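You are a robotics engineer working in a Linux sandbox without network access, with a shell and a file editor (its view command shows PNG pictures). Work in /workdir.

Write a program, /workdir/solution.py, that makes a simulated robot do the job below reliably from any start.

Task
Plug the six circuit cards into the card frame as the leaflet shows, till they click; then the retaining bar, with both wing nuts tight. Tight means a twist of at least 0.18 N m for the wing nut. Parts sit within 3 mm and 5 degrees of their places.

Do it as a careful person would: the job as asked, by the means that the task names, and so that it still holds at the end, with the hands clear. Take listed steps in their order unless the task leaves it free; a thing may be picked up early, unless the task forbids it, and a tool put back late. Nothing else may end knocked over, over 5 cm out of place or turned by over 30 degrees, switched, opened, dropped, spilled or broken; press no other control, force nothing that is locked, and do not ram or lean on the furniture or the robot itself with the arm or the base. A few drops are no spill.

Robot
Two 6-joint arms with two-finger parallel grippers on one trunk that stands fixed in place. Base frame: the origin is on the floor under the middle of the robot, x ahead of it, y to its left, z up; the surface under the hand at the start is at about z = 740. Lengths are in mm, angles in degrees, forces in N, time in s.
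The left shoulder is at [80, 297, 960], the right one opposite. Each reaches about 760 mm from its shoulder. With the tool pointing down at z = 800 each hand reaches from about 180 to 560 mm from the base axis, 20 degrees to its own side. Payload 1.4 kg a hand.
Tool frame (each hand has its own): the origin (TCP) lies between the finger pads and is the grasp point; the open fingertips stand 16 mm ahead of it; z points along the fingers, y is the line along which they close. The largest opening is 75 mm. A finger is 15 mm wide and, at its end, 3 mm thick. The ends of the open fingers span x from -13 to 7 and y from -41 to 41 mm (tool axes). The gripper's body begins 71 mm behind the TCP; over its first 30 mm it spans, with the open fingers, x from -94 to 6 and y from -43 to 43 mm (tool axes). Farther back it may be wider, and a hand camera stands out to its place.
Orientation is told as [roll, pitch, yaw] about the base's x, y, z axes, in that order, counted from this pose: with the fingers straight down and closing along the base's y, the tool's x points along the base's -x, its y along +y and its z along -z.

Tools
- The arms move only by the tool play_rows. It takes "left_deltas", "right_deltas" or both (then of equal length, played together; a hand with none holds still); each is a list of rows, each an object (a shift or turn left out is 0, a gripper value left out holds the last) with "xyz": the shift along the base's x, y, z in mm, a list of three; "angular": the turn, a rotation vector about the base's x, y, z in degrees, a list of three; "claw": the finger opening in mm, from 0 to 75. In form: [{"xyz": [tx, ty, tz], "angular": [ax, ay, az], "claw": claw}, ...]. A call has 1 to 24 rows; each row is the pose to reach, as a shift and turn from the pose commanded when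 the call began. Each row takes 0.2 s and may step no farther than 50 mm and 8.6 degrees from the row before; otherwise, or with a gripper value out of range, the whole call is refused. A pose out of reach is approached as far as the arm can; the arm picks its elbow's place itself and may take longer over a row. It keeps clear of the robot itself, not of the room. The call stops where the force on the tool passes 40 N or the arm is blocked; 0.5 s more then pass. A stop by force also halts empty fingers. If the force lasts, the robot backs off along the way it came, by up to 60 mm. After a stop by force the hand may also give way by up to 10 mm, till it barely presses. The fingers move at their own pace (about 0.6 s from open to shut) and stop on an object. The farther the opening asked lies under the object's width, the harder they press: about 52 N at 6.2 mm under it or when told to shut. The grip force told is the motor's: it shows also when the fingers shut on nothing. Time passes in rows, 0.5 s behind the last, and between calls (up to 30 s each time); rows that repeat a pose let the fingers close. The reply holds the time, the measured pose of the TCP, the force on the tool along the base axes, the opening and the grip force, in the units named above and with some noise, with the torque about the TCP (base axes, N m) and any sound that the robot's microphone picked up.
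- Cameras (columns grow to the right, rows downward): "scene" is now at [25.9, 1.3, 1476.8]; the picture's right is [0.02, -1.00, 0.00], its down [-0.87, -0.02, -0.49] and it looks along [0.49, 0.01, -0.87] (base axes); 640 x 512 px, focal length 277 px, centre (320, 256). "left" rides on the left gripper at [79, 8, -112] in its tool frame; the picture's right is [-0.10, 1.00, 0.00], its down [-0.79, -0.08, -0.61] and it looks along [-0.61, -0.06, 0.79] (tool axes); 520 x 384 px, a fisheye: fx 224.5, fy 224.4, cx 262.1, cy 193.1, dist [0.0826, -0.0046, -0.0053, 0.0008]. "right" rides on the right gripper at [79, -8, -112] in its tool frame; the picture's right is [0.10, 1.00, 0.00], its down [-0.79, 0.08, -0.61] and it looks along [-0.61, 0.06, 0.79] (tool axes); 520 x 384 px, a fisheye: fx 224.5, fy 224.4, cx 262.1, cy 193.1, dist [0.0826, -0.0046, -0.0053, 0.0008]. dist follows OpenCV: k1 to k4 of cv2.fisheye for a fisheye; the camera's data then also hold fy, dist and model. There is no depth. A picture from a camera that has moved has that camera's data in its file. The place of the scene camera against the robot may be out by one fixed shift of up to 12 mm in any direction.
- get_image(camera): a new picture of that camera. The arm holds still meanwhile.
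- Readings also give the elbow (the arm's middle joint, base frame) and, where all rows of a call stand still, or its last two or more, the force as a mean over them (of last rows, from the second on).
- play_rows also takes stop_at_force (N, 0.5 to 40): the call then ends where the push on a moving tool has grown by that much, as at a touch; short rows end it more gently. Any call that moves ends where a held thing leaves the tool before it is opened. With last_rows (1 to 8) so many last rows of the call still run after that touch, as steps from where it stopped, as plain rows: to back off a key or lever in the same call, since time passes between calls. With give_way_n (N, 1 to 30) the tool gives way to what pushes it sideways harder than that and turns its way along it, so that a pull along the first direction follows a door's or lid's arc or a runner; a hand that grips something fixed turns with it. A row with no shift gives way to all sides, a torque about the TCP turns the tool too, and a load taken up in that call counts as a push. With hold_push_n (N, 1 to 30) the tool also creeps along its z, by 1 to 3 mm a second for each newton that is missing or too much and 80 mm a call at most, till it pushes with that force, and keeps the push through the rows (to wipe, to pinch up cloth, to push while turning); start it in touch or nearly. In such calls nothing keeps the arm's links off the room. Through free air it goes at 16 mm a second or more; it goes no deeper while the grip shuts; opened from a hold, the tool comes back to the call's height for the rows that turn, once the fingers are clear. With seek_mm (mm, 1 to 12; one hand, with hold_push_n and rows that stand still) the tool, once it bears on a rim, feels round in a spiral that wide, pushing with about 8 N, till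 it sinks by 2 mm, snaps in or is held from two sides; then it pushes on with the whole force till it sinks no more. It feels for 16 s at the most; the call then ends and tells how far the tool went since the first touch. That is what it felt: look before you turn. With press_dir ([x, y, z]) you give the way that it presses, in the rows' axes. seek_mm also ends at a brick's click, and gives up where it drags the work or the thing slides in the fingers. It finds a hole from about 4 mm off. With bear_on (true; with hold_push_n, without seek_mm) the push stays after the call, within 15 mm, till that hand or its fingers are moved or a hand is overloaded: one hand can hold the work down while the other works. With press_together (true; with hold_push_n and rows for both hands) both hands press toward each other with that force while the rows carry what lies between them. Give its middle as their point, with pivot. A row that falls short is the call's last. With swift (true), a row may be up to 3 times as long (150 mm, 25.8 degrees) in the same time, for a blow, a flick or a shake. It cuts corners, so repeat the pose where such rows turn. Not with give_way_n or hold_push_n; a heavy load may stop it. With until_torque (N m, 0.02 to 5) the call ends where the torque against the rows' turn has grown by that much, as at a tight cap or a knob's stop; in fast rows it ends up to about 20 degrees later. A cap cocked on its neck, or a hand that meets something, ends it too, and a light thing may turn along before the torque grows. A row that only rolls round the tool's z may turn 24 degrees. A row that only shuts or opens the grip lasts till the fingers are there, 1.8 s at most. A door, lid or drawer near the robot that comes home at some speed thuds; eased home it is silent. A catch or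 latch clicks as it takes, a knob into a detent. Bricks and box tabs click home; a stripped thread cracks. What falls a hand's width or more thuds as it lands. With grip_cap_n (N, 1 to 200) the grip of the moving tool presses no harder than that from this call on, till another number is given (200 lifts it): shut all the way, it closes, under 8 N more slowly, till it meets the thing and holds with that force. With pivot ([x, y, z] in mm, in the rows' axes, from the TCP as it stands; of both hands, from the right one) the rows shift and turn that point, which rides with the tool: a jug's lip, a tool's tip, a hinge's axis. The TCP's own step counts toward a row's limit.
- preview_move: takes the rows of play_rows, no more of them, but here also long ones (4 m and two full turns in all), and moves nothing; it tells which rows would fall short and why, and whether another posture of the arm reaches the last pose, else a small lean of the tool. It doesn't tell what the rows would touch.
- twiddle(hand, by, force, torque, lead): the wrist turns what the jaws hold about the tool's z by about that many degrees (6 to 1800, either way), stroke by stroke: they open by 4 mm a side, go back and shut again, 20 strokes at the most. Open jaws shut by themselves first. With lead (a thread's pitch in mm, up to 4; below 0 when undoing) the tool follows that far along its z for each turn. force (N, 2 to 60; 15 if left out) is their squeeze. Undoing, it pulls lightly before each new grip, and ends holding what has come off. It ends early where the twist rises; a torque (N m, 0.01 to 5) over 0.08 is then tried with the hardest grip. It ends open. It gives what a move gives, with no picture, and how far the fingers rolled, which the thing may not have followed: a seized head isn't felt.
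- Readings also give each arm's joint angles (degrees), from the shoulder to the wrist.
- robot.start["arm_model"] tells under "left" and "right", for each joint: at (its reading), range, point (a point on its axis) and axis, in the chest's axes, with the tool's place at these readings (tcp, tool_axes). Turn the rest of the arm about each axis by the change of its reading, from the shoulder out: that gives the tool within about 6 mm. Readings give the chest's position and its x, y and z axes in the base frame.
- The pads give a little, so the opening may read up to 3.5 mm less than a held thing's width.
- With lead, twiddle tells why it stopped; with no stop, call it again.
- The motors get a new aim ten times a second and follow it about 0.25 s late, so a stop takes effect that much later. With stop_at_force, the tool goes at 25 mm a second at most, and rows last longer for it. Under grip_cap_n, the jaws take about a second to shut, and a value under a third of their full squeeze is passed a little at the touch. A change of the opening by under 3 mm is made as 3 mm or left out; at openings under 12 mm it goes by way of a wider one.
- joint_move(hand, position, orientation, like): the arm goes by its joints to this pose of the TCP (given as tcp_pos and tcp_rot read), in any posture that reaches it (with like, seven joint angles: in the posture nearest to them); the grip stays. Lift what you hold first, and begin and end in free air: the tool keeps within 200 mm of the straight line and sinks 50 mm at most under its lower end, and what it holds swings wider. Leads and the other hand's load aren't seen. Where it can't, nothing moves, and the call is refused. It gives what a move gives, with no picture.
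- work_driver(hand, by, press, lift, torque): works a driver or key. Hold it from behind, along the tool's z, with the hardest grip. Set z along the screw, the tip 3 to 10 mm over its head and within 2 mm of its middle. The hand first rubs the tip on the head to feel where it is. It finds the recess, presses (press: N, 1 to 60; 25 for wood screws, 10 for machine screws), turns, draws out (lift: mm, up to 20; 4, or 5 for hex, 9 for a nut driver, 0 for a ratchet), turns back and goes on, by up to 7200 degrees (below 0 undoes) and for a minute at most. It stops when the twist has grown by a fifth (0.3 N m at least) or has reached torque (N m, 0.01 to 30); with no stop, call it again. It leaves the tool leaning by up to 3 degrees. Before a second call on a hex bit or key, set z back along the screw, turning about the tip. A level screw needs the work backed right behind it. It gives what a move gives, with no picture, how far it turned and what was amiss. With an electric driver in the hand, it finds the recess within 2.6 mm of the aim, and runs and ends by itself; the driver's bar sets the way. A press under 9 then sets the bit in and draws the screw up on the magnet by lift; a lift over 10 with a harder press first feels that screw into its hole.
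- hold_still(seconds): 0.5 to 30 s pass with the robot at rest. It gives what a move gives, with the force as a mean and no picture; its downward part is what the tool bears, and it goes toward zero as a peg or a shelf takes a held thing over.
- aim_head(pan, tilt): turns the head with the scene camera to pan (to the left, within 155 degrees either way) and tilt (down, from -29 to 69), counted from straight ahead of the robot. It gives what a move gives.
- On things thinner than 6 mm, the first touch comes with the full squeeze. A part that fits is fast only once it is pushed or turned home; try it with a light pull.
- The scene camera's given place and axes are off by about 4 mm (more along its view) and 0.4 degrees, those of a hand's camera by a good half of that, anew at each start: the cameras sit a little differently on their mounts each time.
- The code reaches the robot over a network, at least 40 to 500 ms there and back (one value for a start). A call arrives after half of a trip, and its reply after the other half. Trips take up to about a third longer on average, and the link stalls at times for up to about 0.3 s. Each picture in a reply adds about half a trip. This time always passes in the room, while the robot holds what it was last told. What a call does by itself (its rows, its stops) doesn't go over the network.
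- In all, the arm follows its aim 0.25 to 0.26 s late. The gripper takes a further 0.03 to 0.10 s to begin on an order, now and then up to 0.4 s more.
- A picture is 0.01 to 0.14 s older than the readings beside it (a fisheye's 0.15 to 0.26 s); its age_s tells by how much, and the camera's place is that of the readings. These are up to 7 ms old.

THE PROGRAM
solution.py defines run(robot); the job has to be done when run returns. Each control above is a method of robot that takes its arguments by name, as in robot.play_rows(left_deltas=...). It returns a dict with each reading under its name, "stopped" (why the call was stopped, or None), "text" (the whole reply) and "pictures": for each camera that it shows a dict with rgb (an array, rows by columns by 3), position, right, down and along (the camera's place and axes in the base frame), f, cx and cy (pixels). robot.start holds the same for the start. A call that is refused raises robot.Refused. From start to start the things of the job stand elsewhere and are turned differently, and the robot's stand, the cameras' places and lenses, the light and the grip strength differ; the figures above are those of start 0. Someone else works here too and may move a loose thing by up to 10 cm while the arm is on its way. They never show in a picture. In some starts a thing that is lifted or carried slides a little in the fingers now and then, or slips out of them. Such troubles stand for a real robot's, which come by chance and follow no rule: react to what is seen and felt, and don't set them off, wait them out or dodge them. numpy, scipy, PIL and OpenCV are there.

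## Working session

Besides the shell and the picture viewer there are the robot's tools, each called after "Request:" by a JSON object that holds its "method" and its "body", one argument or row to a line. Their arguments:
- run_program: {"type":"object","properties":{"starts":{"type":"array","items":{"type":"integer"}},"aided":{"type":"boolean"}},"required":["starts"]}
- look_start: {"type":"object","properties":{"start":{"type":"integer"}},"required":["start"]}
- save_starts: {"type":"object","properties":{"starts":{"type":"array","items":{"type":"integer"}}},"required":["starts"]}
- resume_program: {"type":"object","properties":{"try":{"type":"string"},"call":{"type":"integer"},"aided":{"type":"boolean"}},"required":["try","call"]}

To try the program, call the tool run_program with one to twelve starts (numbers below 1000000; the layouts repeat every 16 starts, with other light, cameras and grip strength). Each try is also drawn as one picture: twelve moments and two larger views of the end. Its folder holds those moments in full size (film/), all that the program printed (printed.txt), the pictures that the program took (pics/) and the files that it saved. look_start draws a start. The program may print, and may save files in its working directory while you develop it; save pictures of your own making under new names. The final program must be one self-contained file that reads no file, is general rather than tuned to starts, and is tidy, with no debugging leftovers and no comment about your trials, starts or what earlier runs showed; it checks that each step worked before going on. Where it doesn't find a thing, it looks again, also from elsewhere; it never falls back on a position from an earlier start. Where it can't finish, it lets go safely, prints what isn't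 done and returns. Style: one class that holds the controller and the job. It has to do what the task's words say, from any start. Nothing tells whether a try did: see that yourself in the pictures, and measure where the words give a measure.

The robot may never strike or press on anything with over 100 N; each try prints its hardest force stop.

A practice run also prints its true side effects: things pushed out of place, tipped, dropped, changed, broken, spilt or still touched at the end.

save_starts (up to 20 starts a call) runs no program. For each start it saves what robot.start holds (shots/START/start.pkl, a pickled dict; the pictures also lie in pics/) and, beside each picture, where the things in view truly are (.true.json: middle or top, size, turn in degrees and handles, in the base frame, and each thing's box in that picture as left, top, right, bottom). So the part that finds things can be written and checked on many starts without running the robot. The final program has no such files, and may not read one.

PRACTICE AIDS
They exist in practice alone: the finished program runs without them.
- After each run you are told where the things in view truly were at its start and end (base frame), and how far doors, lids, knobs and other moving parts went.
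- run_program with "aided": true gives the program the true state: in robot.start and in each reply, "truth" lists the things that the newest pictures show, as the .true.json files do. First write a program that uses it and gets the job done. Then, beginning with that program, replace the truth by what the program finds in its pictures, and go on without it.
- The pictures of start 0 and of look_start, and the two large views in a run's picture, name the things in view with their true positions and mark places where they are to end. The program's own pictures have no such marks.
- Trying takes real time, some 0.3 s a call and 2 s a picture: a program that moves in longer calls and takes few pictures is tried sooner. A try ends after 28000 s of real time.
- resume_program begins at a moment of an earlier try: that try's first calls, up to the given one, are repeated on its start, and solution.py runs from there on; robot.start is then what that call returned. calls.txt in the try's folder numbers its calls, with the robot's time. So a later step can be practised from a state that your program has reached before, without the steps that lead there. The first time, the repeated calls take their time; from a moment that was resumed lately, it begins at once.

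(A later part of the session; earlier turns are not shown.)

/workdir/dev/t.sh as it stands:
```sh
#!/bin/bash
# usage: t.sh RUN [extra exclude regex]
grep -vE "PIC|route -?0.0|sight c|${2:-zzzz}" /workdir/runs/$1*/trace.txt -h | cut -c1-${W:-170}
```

```bash
cd /workdir; for s in 5 25; do echo == $s; W=150 dev/t.sh 043_start$s/ "sight|miss|twist|route|TRUTH" 2>/dev/null| head -0; grep -vE "PIC|sight|route|TRUTH" runs/043_start$s/trace.txt | awk '/before yellow/{f=1} /before blue/{f=0} f' | cut -c1-150; done
```

```text
== 5
42 85s SAVE before yellow 42 wall 91 cpu 6
42 85s grip yellow 0.00 ('left', 0, 0) None
45 89s refit yellow q0.73 n186 [ 0.28 0.16 -0.04 -0.02 -0.41 -0.13]
46 92s miss [[-0.38 -0.01 -0.02]] [ 0.07 0.09 -0.09 0.01 0.13 0.15]
47 92s refit yellow q0.74 n167 [ 0.18 -0.08 0.04 0. -0.09 0.14]
47 92s miss [[-0.07 0.18 -0.6 ]] [ 0.07 0.09 -0.09 0.01 0.13 0.15]
47 92s at [ 0.17 -0.06 0.6 0.07 -0.01 0.22]
48 94s width 50.90
50 97s refit yellow q0.82 n204 [ 0.06 -0.28 -0.53 -0.15 -0.67 0.33]
50 97s in hand [ 0.88 -0.06 0.54 0.16 -0.67 -0.33]
52 102s refit yellow q0.77 n206 [ 0.15 -0.18 -0.1 -0.1 0.02 0.01]
53 106s miss [[0.33 0.54 0.7 ] [0.33 0.53 1.06]] [-0.15 0.45 -0.27 0.14 -0.34 -0.15]
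54 106s refit yellow q0.78 n205 [ 0.08 -0.17 -0.01 -0.15 -0.01 -0.11]
54 106s miss [[0.63 0.54 0.47] [0.65 0.52 0.67]] [-0.15 0.45 -0.27 0.14 -0.34 -0.15]
55 108s lowered [ 0.2 1.21 0.15 0.3 0.06 -0.02] [0.6, -0.8, 2.4]
56 111s lowered [ 0.3 1.52 9.28 0.52 -0.02 0.08] [1.2, -2.9, 14.0]
57 112s lowered [ 0.73 1.68 8.6 0.73 -0.1 0.17] [0.9, -3.1, 18.6]
58 116s SETBACK RuntimeError('the yellow card does not go home')
60 118s refit yellow q0.76 n205 [ 0.03 0.24 -0.11 0.16 0.03 0.04]
61 121s miss [[-0.56 0.69 -1.67] [-0.51 0.66 -1.44]] [-0.12 0.03 -0.4 0.36 -0.17 -0.08]
62 121s refit yellow q0.75 n203 [-0.04 -0.16 0.02 -0.12 0.04 -0.07]
62 121s miss [[-0.66 0.98 -1.57] [-0.74 1.03 -1.49]] [-0.12 0.03 -0.4 0.36 -0.17 -0.08]
63 124s lowered [-0.7 -0.4 2.87 -0.05 0.17 0.07] [0.5, -0.3, 3.2]
64 126s lowered [ 0.18 0.14 4.2 -0.03 -0.03 0.17] [-0.2, -0.4, 8.9]
65 130s lowered [ 0.79 -0.29 3.08 0.08 -0.15 0.07] [1.0, -0.2, 10.9]
66 132s TEXT heard: snap
66 132s pushed True [1.6, -0.9, 21.5]
68 133s refit yellow q0.78 n125 [ 0.2 0.04 -0.07 0.01 -0.08 0.05]
68 133s end [ 0.52 -0.21 -0.28 0.08 -0.02 0.11]
== 25
17 50s SAVE before yellow 17 wall 55 cpu 6
17 50s grip yellow 2.00 ('left', 180, 20) None
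21 59s refit yellow q0.79 n168 [ 0.04 0.18 -0.07 0.06 0.08 0.1 ]
22 62s miss [[0.38 0.41 0.69]] [ 0.01 0.36 -0.5 0.5 -0.1 -0.11]
23 62s refit yellow q0.78 n143 [-0.52 0.07 0. -0.01 0.42 -0.02]
23 62s miss [[ 0.26 -0.01 0.44]] [ 0.01 0.36 -0.5 0.5 -0.1 -0.11]
23 62s at [-0.23 -0.2 -0.41 0.33 0.38 -0.19]
24 64s width 51.00
26 66s refit yellow q0.73 n183 [-0.02 -0.61 -0.43 -0.52 -0.13 0.16]
26 66s in hand [-0.05 -0.15 0.47 -0.54 0.13 0.02]
29 73s refit yellow q0.59 n206 [-0.05 -0.07 -0.06 -0.09 0.04 -0.05]
29 73s refit yellow q0.60 n206 [-0.19 -0.14 -0.26 -0.17 0.04 -0.14]
30 76s miss [[-0.61 0.75 -0.72] [-0.95 0.72 -0.62]] [ 0.09 0.48 -1.03 0.69 0.16 0.32]
31 76s refit yellow q0.63 n207 [-0.1 0.12 -0.17 0.08 0.18 -0.04]
31 76s refit yellow q0.63 n207 [-0.3 0.12 -0.43 0.11 0.25 -0.25]
31 76s miss [[-0.52 0.05 -0.47] [-0.95 0. -0.27]] [ 0.09 0.48 -1.03 0.69 0.16 0.32]
32 79s lowered [ 2.07 -0.88 3.72 -0.03 -0.3 -0.28] [-0.9, 0.3, 3.4]
33 81s lowered [ 2.4 -0.75 12.27 0.54 -0.09 -0.27] [-0.9, 0.5, 10.0]
34 82s lowered [ 3.12 -0.63 11.05 0.72 -0.19 -0.43] [-4.9, 2.7, 12.3]
35 87s SETBACK RuntimeError('the yellow card does not go home')
37 88s refit yellow q0.59 n207 [ 0.05 -0.1 0.08 -0.06 -0.14 -0.03]
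37 88s refit yellow q0.62 n207 [ 0.07 -0.11 0.02 -0.06 -0.22 -0.04]
38 92s miss [[-0.26 0.28 0.38] [-0.1 0.29 0.27]] [-0.03 0.16 -0.23 0.12 -0.15 -0.11]
39 92s refit yellow q0.62 n207 [-0.03 0.23 -0.06 0.17 0.07 0.09]
39 92s refit yellow q0.62 n207 [-0.06 0.32 -0.09 0.27 0.08 0.17]
39 92s miss [[-0.47 -0.05 0.13] [-0.2 -0.02 0.2 ]] [-0.03 0.16 -0.23 0.12 -0.15 -0.11]
40 94s lowered [-0.37 0.18 4.42 0.07 0.02 -0.08] [0.9, -0.2, 1.7]
41 97s lowered [-0.74 0.22 2.23 0.06 0.12 -0.08] [1.5, -1.1, 6.2]
42 100s lowered [-0.1 -0.11 4.11 0.07 0.03 0.02] [-0.4, -0.2, 10.3]
43 102s TEXT heard: snap
43 102s pushed True [-1.3, -0.1, 20.0]
45 103s refit yellow q0.48 n127 [-0.17 -0.04 0.06 -0.04 0.02 0. ]
45 103s refit yellow q0.48 n126 [-3.68 -0.18 2. -0.24 3.92 0.2 ]
45 103s end [-1.14 0.24 -0.27 0.16 0.04 0.19]
```

```bash
cd /workdir && grep -vE "PIC|sight|route -?0.0" runs/043_start27/trace.txt | awk '/before red/{f=1} /before white/{f=0} f' | cut -c1-150 | grep -vE "refit|miss" | head -50; grep -B12 "no clear way" runs/043_start27/trace.txt | grep -vE "PIC|sight"| cut -c1-150
```

```text
90 210s SAVE before red 90 wall 236 cpu 13
90 210s grip red 14.98 ('left', 0, -5) (array([ 50., -90.]), np.float64(0.0))
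95 221s at [ 0.09 -0.24 -0.36 0.13 0.25 0.27]
96 224s width 50.90
98 226s TRUTH red circuit card (564.0, 126.0, 817.0, 95.0, 2)
98 226s in hand [-0.44 0.16 1.16 0.06 0.15 -0.07]
98 226s route -24.80 149 36
98 226s SETBACK RuntimeError('the left arm finds no clear way')
101 239s TRUTH red circuit card (448.0, 110.0, 836.0, -85.0, 0)
103 243s TRUTH red circuit card (448.0, 111.0, 810.0, -84.0, 0)
104 247s lowered [ 0.19 0.3 1.58 0.08 -0.29 -0.04] [-0.2, -0.8, 0.2]
105 249s lowered [ 0.22 0.69 8.28 0.08 -0.29 0.06] [1.2, -2.0, 5.5]
106 249s TRUTH red circuit card (448.0, 111.0, 797.0, -84.0, 0)
106 249s shelved [-0.26 0.38 6.47 0.14 -0.09 0.24]
107 252s SETBACK RuntimeError('the red card does not go into a holder')
107 252s PUT BACK
110 261s TRUTH red circuit card (562.0, 126.0, 813.0, 95.0, 1)
114 271s TRUTH red circuit card (567.0, 124.0, 811.0, 95.0, 0)
119 283s lowered [-0.08 1.21 -1.62 0.33 0.1 -0.06] [0.6, 0.4, 0.4]
120 285s lowered [-0.01 -0.73 0.97 -0.06 -0.02 -0.04] [0.8, 0.4, 2.6]
121 285s TRUTH red circuit card (567.0, 124.0, 789.0, 95.0, 0)
121 285s shelved [ 0.15 -0.74 -1.29 0.19 -0.09 0.09]
125 292s TRUTH red circuit card (567.0, 126.0, 789.0, 95.0, 3)
127 298s card red 0 [1.44 1.58 3.55 1.47] 0.00 0.34 451 451 42
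127 298s card white 1 [2.95 0.1 2.27 0.87] 0.41 0.00 451 451 42
127 298s card green 2 [3.95 1.37 1.04 1.54] 0.35 0.00 451 451 42
127 298s card black 3 [2.65 0.68 2.39 0.25] 0.42 0.00 451 451 42
127 298s grip red 14.28 ('left', 0, 0) (array([ 50., -90.]), np.float64(0.0))
133 312s at [ 0.69 -1.18 -1.07 0.23 0.05 0.02]
134 314s width 50.90
136 317s TRUTH red circuit card (565.0, 126.0, 818.0, 95.0, 1)
136 317s in hand [ 0.87 0.19 0.74 0.62 -0.76 0.15]
139 327s TRUTH red circuit card (448.0, 111.0, 836.0, -85.0, 0)
142 334s TRUTH red circuit card (448.0, 110.0, 809.0, -85.0, 0)
143 338s lowered [ 0.33 -0.07 0.13 -0.23 -0.38 0.05] [-0.6, -0.4, -0.1]
144 340s lowered [ 0.45 0.04 1.54 -0.22 -0.38 0.05] [0.0, 0.6, 1.7]
145 340s TRUTH red circuit card (448.0, 110.0, 789.0, -85.0, 0)
145 340s shelved [ 0.4 0.07 -0.4 -0.09 -0.31 0.23]
147 345s grip red 4.48 ('left', 0, 35) None
152 353s at [ 1.25 -0.47 0.07 -0.02 0.24 0.32]
153 356s width 50.90
155 359s TRUTH red circuit card (446.0, 109.0, 818.0, -85.0, 2)
155 359s in hand [-0.84 -0.11 0.06 -0.26 0.07 0.09]
157 365s TRUTH red circuit card (478.0, -27.0, 879.0, -14.0, 2)
159 369s TRUTH red circuit card (479.0, -26.0, 852.0, -14.0, 2)
160 372s lowered [ 0.84 0.09 4.45 0.01 -0.38 0.14] [0.5, 0.6, 3.1]
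161 375s lowered [ 0.6 -0.3 5.13 -0.14 -0.48 0.12] [-2.3, 2.9, 4.8]
162 378s lowered [-0.62 -0.9 3.83 -0.05 -0.37 0.18] [0.0, 0.6, 9.3]
163 380s TEXT heard: snap
163 380s pushed True [-2.2, 2.6, 18.5]
95 221s refit red q0.68 n163 [ 0.24 -0.1 -0.07 0. -0.17 0.17]
95 221s miss [[ 0.27 -0.07 0.38]] [-0.04 0.04 -0.23 0.24 0.02 0.05]
95 221s at [ 0.09 -0.24 -0.36 0.13 0.25 0.27]
96 224s width 50.90
98 226s TRUTH red circuit card (564.0, 126.0, 817.0, 95.0, 2)
98 226s refit red q0.73 n204 [ 0.12 0.07 -1.19 -0.06 0.15 0.07]
98 226s in hand [-0.44 0.16 1.16 0.06 0.15 -0.07]
98 226s route -24.80 149 36
98 226s SETBACK RuntimeError('the left arm finds no clear way')
```

```bash
cd /workdir && for d in runs/043*; do echo "== $d"; grep -E "DROP|fallen|holder q|holder [a-z]+ q|RAISE|shelved|SAVE" $d/trace.txt | awk '/DROP/{f=1} f' | grep -v SAVE | cut -c1-110 | uniq -f2 | head -9; done 2>&1 | sed 's/np.float64//' | head -120
```

```text
== runs/043_start0
47 99s DROP blue lift [306.12 235.48 782.25]
58 118s holder blue q0.78 n366 [ 50.57 -91.68 10.02]
116 226s DROP white carry [409.73 223.17 882.82]
127 244s holder white q0.46 n475 [50.08 17.08 9.97]
127 244s fallen white q0.58 n278 [403.46 85.94 804. ] 127.11
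131 257s holder white q0.46 n479 [ 0.33 14.98 9.88]
131 257s fallen white q0.61 n363 [314.58 266.32 827.65] 161.87
== runs/043_start1
27 82s DROP yellow carry [507.71 191.24 874.62]
38 104s holder yellow q0.29 n115 [-0.61 35.58 10.09]
38 104s fallen yellow q0.79 n375 [513.13 225.61 753.91] 88.93
92 237s DROP white lift [344.7 372.8 780.41]
103 259s holder white q0.42 n457 [ 1.43 49.95 9.99]
103 259s fallen white q0.73 n343 [347.32 395.26 758.06] 76.48
144 359s RAISE left True 0.39 [ 50. -90. 10.] 0.00 61.48 0.75
178 450s shelved [ 0.18 0.03 -1.21 -0.16 -0.62 0.07]
== runs/043_start2
28 70s DROP yellow carry [ 555.6 169.5 1158.07]
39 90s holder yellow q0.41 n115 [ 0.97 33.65 9.89]
39 90s fallen yellow q0.75 n378 [729.31 26.63 824.51] 165.07
138 294s DROP black lift [396.9 286.59 781.6 ]
149 313s holder black q0.78 n442 [ 0.51 -90.31 10.06]
== runs/043_start25
56 122s DROP blue carry [408.45 280.1 840.64]
67 141s holder blue q0.77 n380 [ 50.37 -88.5 9.89]
134 268s DROP white lift [411.54 377.33 782.05]
145 286s holder white q0.48 n487 [ -50.79 -100.13 9.99]
145 286s fallen white q0.34 n335 [496.12 462.19 861.73] 141.48
149 299s holder white q0.44 n266 [-50.57 -83.27 9.96]
149 299s fallen white q0.45 n381 [648.3 238.32 871.37] 166.52
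153 312s holder white q0.37 n226 [48.6 30.02 10.08]
153 312s fallen white q0.70 n426 [399.62 178.7 835.04] 167.59
== runs/043_start27
197 451s DROP green lift [552.04 225.94 780.17]
208 471s holder green q0.47 n540 [-52.46 18.4 9.81]
208 471s fallen green q0.60 n448 [525.38 210.36 807.02] 121.73
212 486s holder green q0.44 n471 [50.79 32.31 9.68]
212 486s fallen green q0.60 n416 [523.1 205.49 806.71] 123.73
219 512s holder green q0.41 n216 [ 51.08 -97.96 9.99]
219 512s fallen green q0.59 n499 [515.04 191.65 811.75] 129.46
223 526s holder green q0.46 n123 [ 0.35 24.29 9.91]
223 526s fallen green None None None
== runs/043_start28
47 104s DROP blue carry [304.85 -48.97 881.05]
61 137s holder blue q0.47 n320 [ 48.28 -95.58 10.18]
61 137s fallen blue q0.56 n299 [ 348.59 -102.08 860.73] 165.54
65 150s holder blue q0.67 n130 [ 47.75 -94.11 10.27]
85 209s holder blue q0.52 n509 [-1.21 33.85 10.04]
85 209s fallen blue q0.68 n337 [328.27 -66.6 842.96] 160.59
169 382s DROP black lift [287.91 154.75 781.32]
180 400s holder black q0.78 n370 [ 1.16 -88.5 10.06]
== runs/043_start3
27 70s DROP yellow lift [519.18 184.28 781.21]
38 90s holder yellow q0.34 n488 [-1.91 24.24 9.55]
38 90s fallen yellow q0.79 n348 [502.73 169.81 749.46] 15.76
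74 175s holder red q0.75 n303 [50.05 29.68 9.77]
113 274s shelved [-0.36 -1.05 -0.28 -0.42 -0.72 -0.23]
145 342s DROP white carry [493.92 109.21 893.27]
156 362s holder white q0.42 n230 [-50.33 -85.14 10. ]
156 362s fallen white q0.72 n369 [511.12 150.45 789.74] 123.56
199 463s shelved [ 0.55 0.29 -0.69 -0.01 0.07 -0.15]
== runs/043_start4
114 272s DROP red carry [512.73 107.43 849.1 ]
128 308s holder red q0.39 n424 [51.24 33.63 9.72]
128 308s fallen red q0.64 n460 [516.88 146.34 777.31] 100.21
185 448s DROP black lift [414.64 220.96 779.45]
196 470s holder black q0.78 n364 [ 0.52 -88.98 9.91]
== runs/043_start5
105 202s DROP red lift [344.15 269. 780.06]
116 221s holder red q0.73 n440 [50.71 31.21 9.97]
179 342s DROP green carry [379.8 299.22 856.38]
190 360s holder green q0.54 n242 [ 52.8 -90.11 10.14]
190 360s fallen green q0.79 n466 [372.57 257.43 756.59] 98.76
190 360s RAISE left False 1.33 [330.05 354.43 770.17] 88.76 113.76 0.67
212 405s holder green q0.46 n344 [-51.59 -73.84 10.15]
212 405s fallen green q0.75 n468 [331.3 352.83 779.38] 97.29
212 405s RAISE left False 1.88 [325.63 282.68 774.72] 92.30 92.29 0.50
== runs/043_start6
55 135s DROP blue carry [383.34 77.57 844.61]
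66 153s holder blue q0.42 n245 [ 49.45 -97.13 10.04]
66 153s fallen blue q0.71 n484 [336. 103.39 740.41] 70.10
66 153s RAISE left True 6.12 [ 50. -90. 10.] 0.00 30.12 0.42
79 190s holder blue q0.37 n429 [ 49.43 -83.71 9.93]
79 190s fallen blue q0.73 n478 [335.34 105.23 738.8 ] 68.25
79 190s RAISE left True 4.62 [ 50. -90. 10.] 0.00 28.28 0.42
89 217s holder blue q0.38 n406 [ 49.32 -84.14 9.94]
89 217s fallen blue q0.73 n478 [335.46 105.42 739.31] 68.34
```

```bash
cd /workdir && ls && wc -l src/*.py && cat dev/mk.sh && cat dev/xall.py && cat dev/dbg.py
```

```text
dev
pics
runs
shots
solution.py
src
start0
tmp
    17 src/00_head.py
    20 src/04_const.py
    31 src/05_const.py
    63 src/10_geom.py
   119 src/15_kin.py
   319 src/20_vision.py
    77 src/25_search.py
    81 src/27_fallen.py
   191 src/30_models.py
    69 src/35_room.py
   229 src/50_core.py
   205 src/55_move.py
   139 src/60_survey.py
   139 src/65_hold.py
   139 src/67_loose.py
   106 src/70_cards.py
    44 src/72_bar.py
   129 src/74_nuts.py
   165 src/76_screw.py
   117 src/80_job.py
     4 src/90_run.py
  2403 total
#!/bin/bash
cd /workdir; cat src/[0-8]*.py dev/dbg.py dev/$1.py > solution.py; python3 -c "import ast;ast.parse(open('solution.py').read())"
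def main(j):
    j.work()

import pickle, time, os
np.set_printoptions(precision=2, suppress=True, linewidth=220)
T0 = time.time()
class Dev(CardFrameJob):
    def __init__(self, robot, load=None):
        if load:
            if isinstance(load, str): load = [load]
            self.__dict__.update(min((pickle.load(open(l, 'rb')) for l in load), key=lambda d: abs(d['now'] - robot.start['time']))); self.robot = robot
            self.log = open('trace.txt', 'w'); self.snaps = []
            if 'to_do' not in vars(self):
                for n, p in list(self.parts.items()):
                    q = nut_part(p.on, p.pose) if n in NUTS else bar_part(p.on, p.pose) if n == 'bar' else card_part(n, p.on, p.pose)
                    self.parts[n] = Bag(**{**vars(q), **{k: v for k, v in vars(p).items() if k in ('origin', 'flip', 'stopover')}})
                self.last_seen = {}; self.losses = 0; self.to_do = [n for n in [*LEAFLET, 'bar', *NUTS] if n not in self.parts or self.parts[n].on != 'frame']
            return
        self.log = open('trace.txt', 'w'); self.n = 0; self.pic = 0; self.now = robot.start['time']; self.snaps = []
        super().__init__(robot)
    def save(self, tag):
        self.trace('SAVE', tag, self.n, 'wall %.0f cpu %.0f' % (time.time() - T0, time.process_time()))
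        pickle.dump({k: v for k, v in vars(self).items() if k not in ('robot', 'log', 'snaps', 'reply') and not callable(v)}, open(f'{tag}.pkl', 'wb'))
    def call(self, name, **k):
        self.n += 1
        if self.now > globals().get('CAP', 2500): raise KeyboardInterrupt('cap')
        r = super().call(name, **k); self.now = r.get('time', self.now); self.reply = r
        if name == 'get_image': self.pic = self.n; self.trace('PIC', k['camera'])
        if name == 'preview_move': return r
        if r.get('stopped'): self.trace('STOPPED', r['stopped'])
        for line in r['text'].split('\n'):
            if not line.startswith(('left_', 'right_', 'time', 'chest', 'head', 'picture')) and 'joints allow' not in line and 'taken' not in line and 'stops so far' not in line and line.strip(): self.trace('TEXT', line[:300])
        return r
    def look(self, hand):
        v = super().look(hand); self.snap(hand)
        for t in self.reply.get('truth', []):
            key = t['name'] + (str(t.get('id', '')) if 'nut' in t['name'] else ''); seen = self.__dict__.setdefault('truths', {})
            now = (*t['centre'], t.get('yaw', 0), t.get('tilt', 0))
            if not any(np.abs(np.subtract(now, old)).max() < 2.5 for old in seen.get(key, [])[-2 if 'nut' in key else -1:]):
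                if key in seen: self.trace('TRUTH', t['name'], now)
                seen.setdefault(key, []).append(now)
        return v
    def snap(self, hand):
        import copy
        self.snaps.append(dict(n=self.pic, hand=hand, state=self.state.copy(), doubt=self.doubt.copy(), walls=self.walls,
            arms={h: copy.deepcopy(vars(a)) for h, a in self.arms.items()}, parts={k: copy.deepcopy({a: b for a, b in vars(p).items() if a != 'solids'}) for k, p in self.parts.items()}))
    def trace(self, *things):
        out = []
        for t in things:
            if isinstance(t, Bag) and hasattr(t, 'quality'): out.append('q%.2f n%d' % (t.quality, t.count))
            elif isinstance(t, float): out.append('%.2f' % t)
            elif isinstance(t, np.ndarray): out.append(' '.join(str(t).split()))
            else: out.append(str(t))
        print('%d %.0fs' % (self.n, self.now), *out, file=self.log, flush=True)
    def dump(self):
        pickle.dump(self.snaps, open('snaps.pkl', 'wb'))
def run(robot):
    job = Dev(robot, globals().get('LOAD'))
    try:
        main(job)
    except BaseException:
        import traceback; traceback.print_exc(); print(traceback.format_exc(), file=job.log, flush=True)
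    finally:
        job.trace('END wall %.0f cpu %.0f' % (time.time() - T0, time.process_time())); job.dump()
```

```bash
cd /workdir && cat src/00_head.py src/04_const.py src/05_const.py src/80_job.py src/90_run.py
```

```text
"""Plugs six circuit cards into the card frame, lays the retaining bar on and tightens the wing nuts.

The arms are soft and their readings are off, so every step is steered by fitting solid models
of the things to the hand cameras' pictures. Poses are 4 x 4 matrices in millimetres; angles
are in degrees.
"""
from contextlib import suppress
from functools import lru_cache
from itertools import product
from types import SimpleNamespace as Bag

import cv2
import numpy as np
from numpy.linalg import norm
from scipy.optimize import linear_sum_assignment
from scipy.spatial.transform import Rotation

# The robot.
SIDE = {'left': 1, 'right': -1}
DOWN = np.diag([-1.0, 1.0, -1.0])
FINGERTIP, WRIST = 15.1, (-44, 0, -166.3)
HAND_CORNERS = np.array([(x, s * y, z) for s in (-1, 1) for x, y, z in (
    (0, 37.5, 0), (0, 54, -52), (88, 2, -125), (-38, 45, -38), (-89, 53, -58))])
JOINT_LOW = np.array([-146.0, -86.0, 22.0, -86.0, 10.0, -116.0])
JOINT_HIGH = np.array([170.0, 116.0, 170.0, 86.0, 170.0, 116.0])
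JOINT_STIFFNESS = np.array([80.0, 80.0, 80.0, 10.0, 10.0, 10.0])   # N m per radian
JOINT_FRICTION = np.array([0.29, 0.76, 0.43, 0.39, 0.45, 0.35])    # degrees that a joint trails
JOINT_DROOP = np.array([0.0, 0.12, 0.08, 0.0, 0.0, 0.0])
JOINT_BACKLASH = np.array([0.15, 0.0, 0.0, 0.0, 0.05, 0.05])
JOINT_SAG = np.array([0.0, 0.09, 0.16, 0.5, 0.1, 0.0])             # degrees per N m
JOINT_PLAY = np.array([0.15, 0.12, 0.15, 0.18, 0.18, 0.15])

# Where each arm's errors and each large thing's place lie in the filter's state.
STATE = {'left': np.arange(24), 'right': np.arange(24, 48), 'frame': np.arange(48, 51),
         'card board': np.arange(51, 54), 'clamp board': np.arange(54, 57)}
LANDMARKS = ('frame', 'card board', 'clamp board')

# Red, green, blue as a lit top face shows them, and how far off that may be.
COLOURS = {
    'unknown': (128, 115, 100, 150), 'mat': (125, 112, 105, 35), 'wood': (235, 180, 112, 35),
    'table': (195, 130, 85, 45),
    'strip': (205, 152, 98, 40), 'steel': (160, 147, 130, 110), 'plate': (175, 160, 135, 80),
    'panel': (170, 45, 32, 35), 'board': (170, 112, 62, 30), 'socket': (85, 125, 75, 25),
    'guide': (48, 38, 34, 22), 'hole': (20, 20, 15, 25), 'finger': (60, 50, 46, 30),
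    'card': (225, 148, 70, 35), 'yellow': (250, 200, 50, 35),
    'blue': (85, 115, 190, 30), 'red': (225, 55, 45, 35), 'white': (250, 240, 220, 35),
    'green': (65, 165, 70, 35), 'black': (70, 60, 58, 45)}
SHADE = (0.66, 0.54, 0.43)   # the same for an upright face, as shares of that

# The leaflet: the handles' colours from slot 1 to slot 6.
LEAFLET = ('yellow', 'blue', 'red', 'white', 'green', 'black')

# The things, each measured from the middle of its foot.
TABLE, BOARD_TOP, HOLDER_TOP = 740.0, 10.0, 25.7
SLOTS = (-90.0, -54.0, -18.0, 18.0, 54.0, 90.0)
STUDS = (-118.0, 118.0)
SOCKET_TOP, GUIDE_TOP, POST_TOP, STUD_TOP = 38.7, 76.2, 109.9, 127.0
CARD_HOME, CARD_TAB, CARD_SHOULDER, CARD_TOP = 29.8, 8.0, 65.8, 77.8
CARD_HANDLE, CARD_OPENING, BAR_OPENING = (0.0, 0.0, 71.5), 66, 36
HOLDERS = tuple(product((50.0, 0.0, -50.0), (-90.0, 30.0)))
BAR_THICKNESS = 7.0
NUT_MIDDLE, NUT_WINGS, NUT_OPENING = (0.0, 0.0, 9.0), (0.0, 0.0, 12.0), 46
HEADINGS = np.arange(0, 360, 10)
IMPOSSIBLE = 100.0   # the cost of a way that cannot be gone
BENCH_MIDDLE, FRAME_DRAW = (400.0, 0.0, TABLE), 30.0
TIGHT = 0.35   # N m over the twist of a nut that runs freely
NUTS = ('first wing nut', 'second wing nut')
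NUT_LOOSE, NUT_SEAT, PITCH = STUD_TOP - 5.3, POST_TOP + BAR_THICKNESS, 0.8

    # -------------------------------------------------------------- the job

    def in_hand(self, name):
        return name in self.parts and self.parts[name].on in SIDE

    def forget(self, name):
        """Give up the belief where a part is, so that it is searched for; what still hangs in the fingers is set down."""
        if name not in self.parts:
            return
        part = self.parts[name]
        if self.in_hand(name) and self.arms[part.on].opening > 2.5:
            part.widths = (2.5, 75)
            self.set_down(name, part.origin.support, part.origin.pose, part.origin.grip)
        place = self.where(name)[:3, 3]
        board = self.nearest_board(place)
        self.last_seen[name] = board, carry(inv(self.where(board)), place)
        del self.parts[name]
        if part.on in SIDE:
            self.grip(part.on, part.opening)
            self.glide(part.on, raised(self.tool(part.on), 25))

    def find(self, name):
        """Search for a part, first where it was last seen."""
        def near():
            board, place = self.last_seen[name]
            return carry(self.where(board), place)

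        if name in NUTS:
            return self.find_nut(name, near() if name in self.last_seen else None)
        self.inspect(self.nearest_hand(near()), self.last_seen[name][0], height=950)
        self.find_fallen(name, near())

    def put_back(self, name):
        """Return a held part to where it was taken from."""
        if self.in_hand(name):
            part = self.parts[name]
            self.trace('PUT BACK')
            if name in LEAFLET and not part.loose:
                self.shelve(name, flat(*part.origin.pose[:2, 3], BOARD_TOP, yaw_of(part.origin.pose)))
                self.sort_cards()
            else:
                self.set_down(name, part.origin.support, part.origin.pose, part.origin.grip)

    def abandon(self, name):
        """Free the hand of a part: put it back, or else lower it onto what lies below."""
        with suppress(RuntimeError, LookupError):
            self.put_back(name)
        if self.in_hand(name):
            hand = self.parts[name].on
            points, blocks, tool = self.outline(hand), self.obstacles(), self.tool(hand)
            while clearance(hand, points, tool, blocks) > 1:
                tool = raised(tool, -2)
            with suppress(RuntimeError, LookupError):
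                self.glide(hand, tool)
            self.let_go(name, self.nearest_board(tool[:3, 3]))
            self.forget(name)

    def persist(self, step, name):
        """Repeat a step, finding its part again or taking it anew as needed; says whether it was done."""
        self.setbacks, self.losses, remedy = 0, 0, None
        for _ in range(14):
            try:
                if remedy:
                    remedy(name)
                remedy = None
                if name not in self.parts:
                    self.find(name)
                if step(name):
                    return True
            except LookupError as trouble:
                print(f'Looking again: {trouble}.')
                self.trace('LOST', repr(trouble))
                self.losses, remedy = self.losses + 1, self.forget
            except RuntimeError as trouble:
                print(f'Setback: {trouble}.')
                self.trace('SETBACK', repr(trouble))
                self.setbacks += 1
                if self.setbacks > 4:
                    break
                if remedy != self.forget:
                    remedy = None if self.setbacks % 2 else self.put_back
        self.abandon(name)
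        return False

    def prepare(self):
        self.survey()
        self.inspect('right', 'frame')
        self.face_frame()
        self.bring_studs_in_reach()
        self.sort_cards()

    def assemble(self):
        """The cards, the bar, the nuts; a part that fails gets a second turn after the others of its kind."""
        for step, names in ((self.plug_card, LEAFLET), (self.lay_bar, ('bar',)), (self.fasten, NUTS)):
            for name in names * 2:
                if name in self.to_do: self.save('before ' + name)  # DEV
                if name in self.to_do and self.persist(step, name):
                    self.to_do.remove(name)
            if any(name in self.to_do for name in names):
                return

    def work(self):
        """Do the whole job, or as much of it as can be done, and end with empty hands out of the way."""
        try:
            self.prepare()
            self.assemble()
        except Exception as trouble:
            print(f'Stopping: {trouble}.')
            import traceback; self.trace(traceback.format_exc())  # DEV
        for name in self.to_do:
            with suppress(RuntimeError, LookupError):
                self.abandon(name)
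        with suppress(RuntimeError, LookupError):
            self.park()
        missing = [f'{name} card' if name in LEAFLET else name for name in self.to_do]
        print('Not in place: ' + ', '.join(missing) + '.' if missing else 'All cards, the bar and both nuts are in place.')


def run(robot):
    CardFrameJob(robot).work()
```

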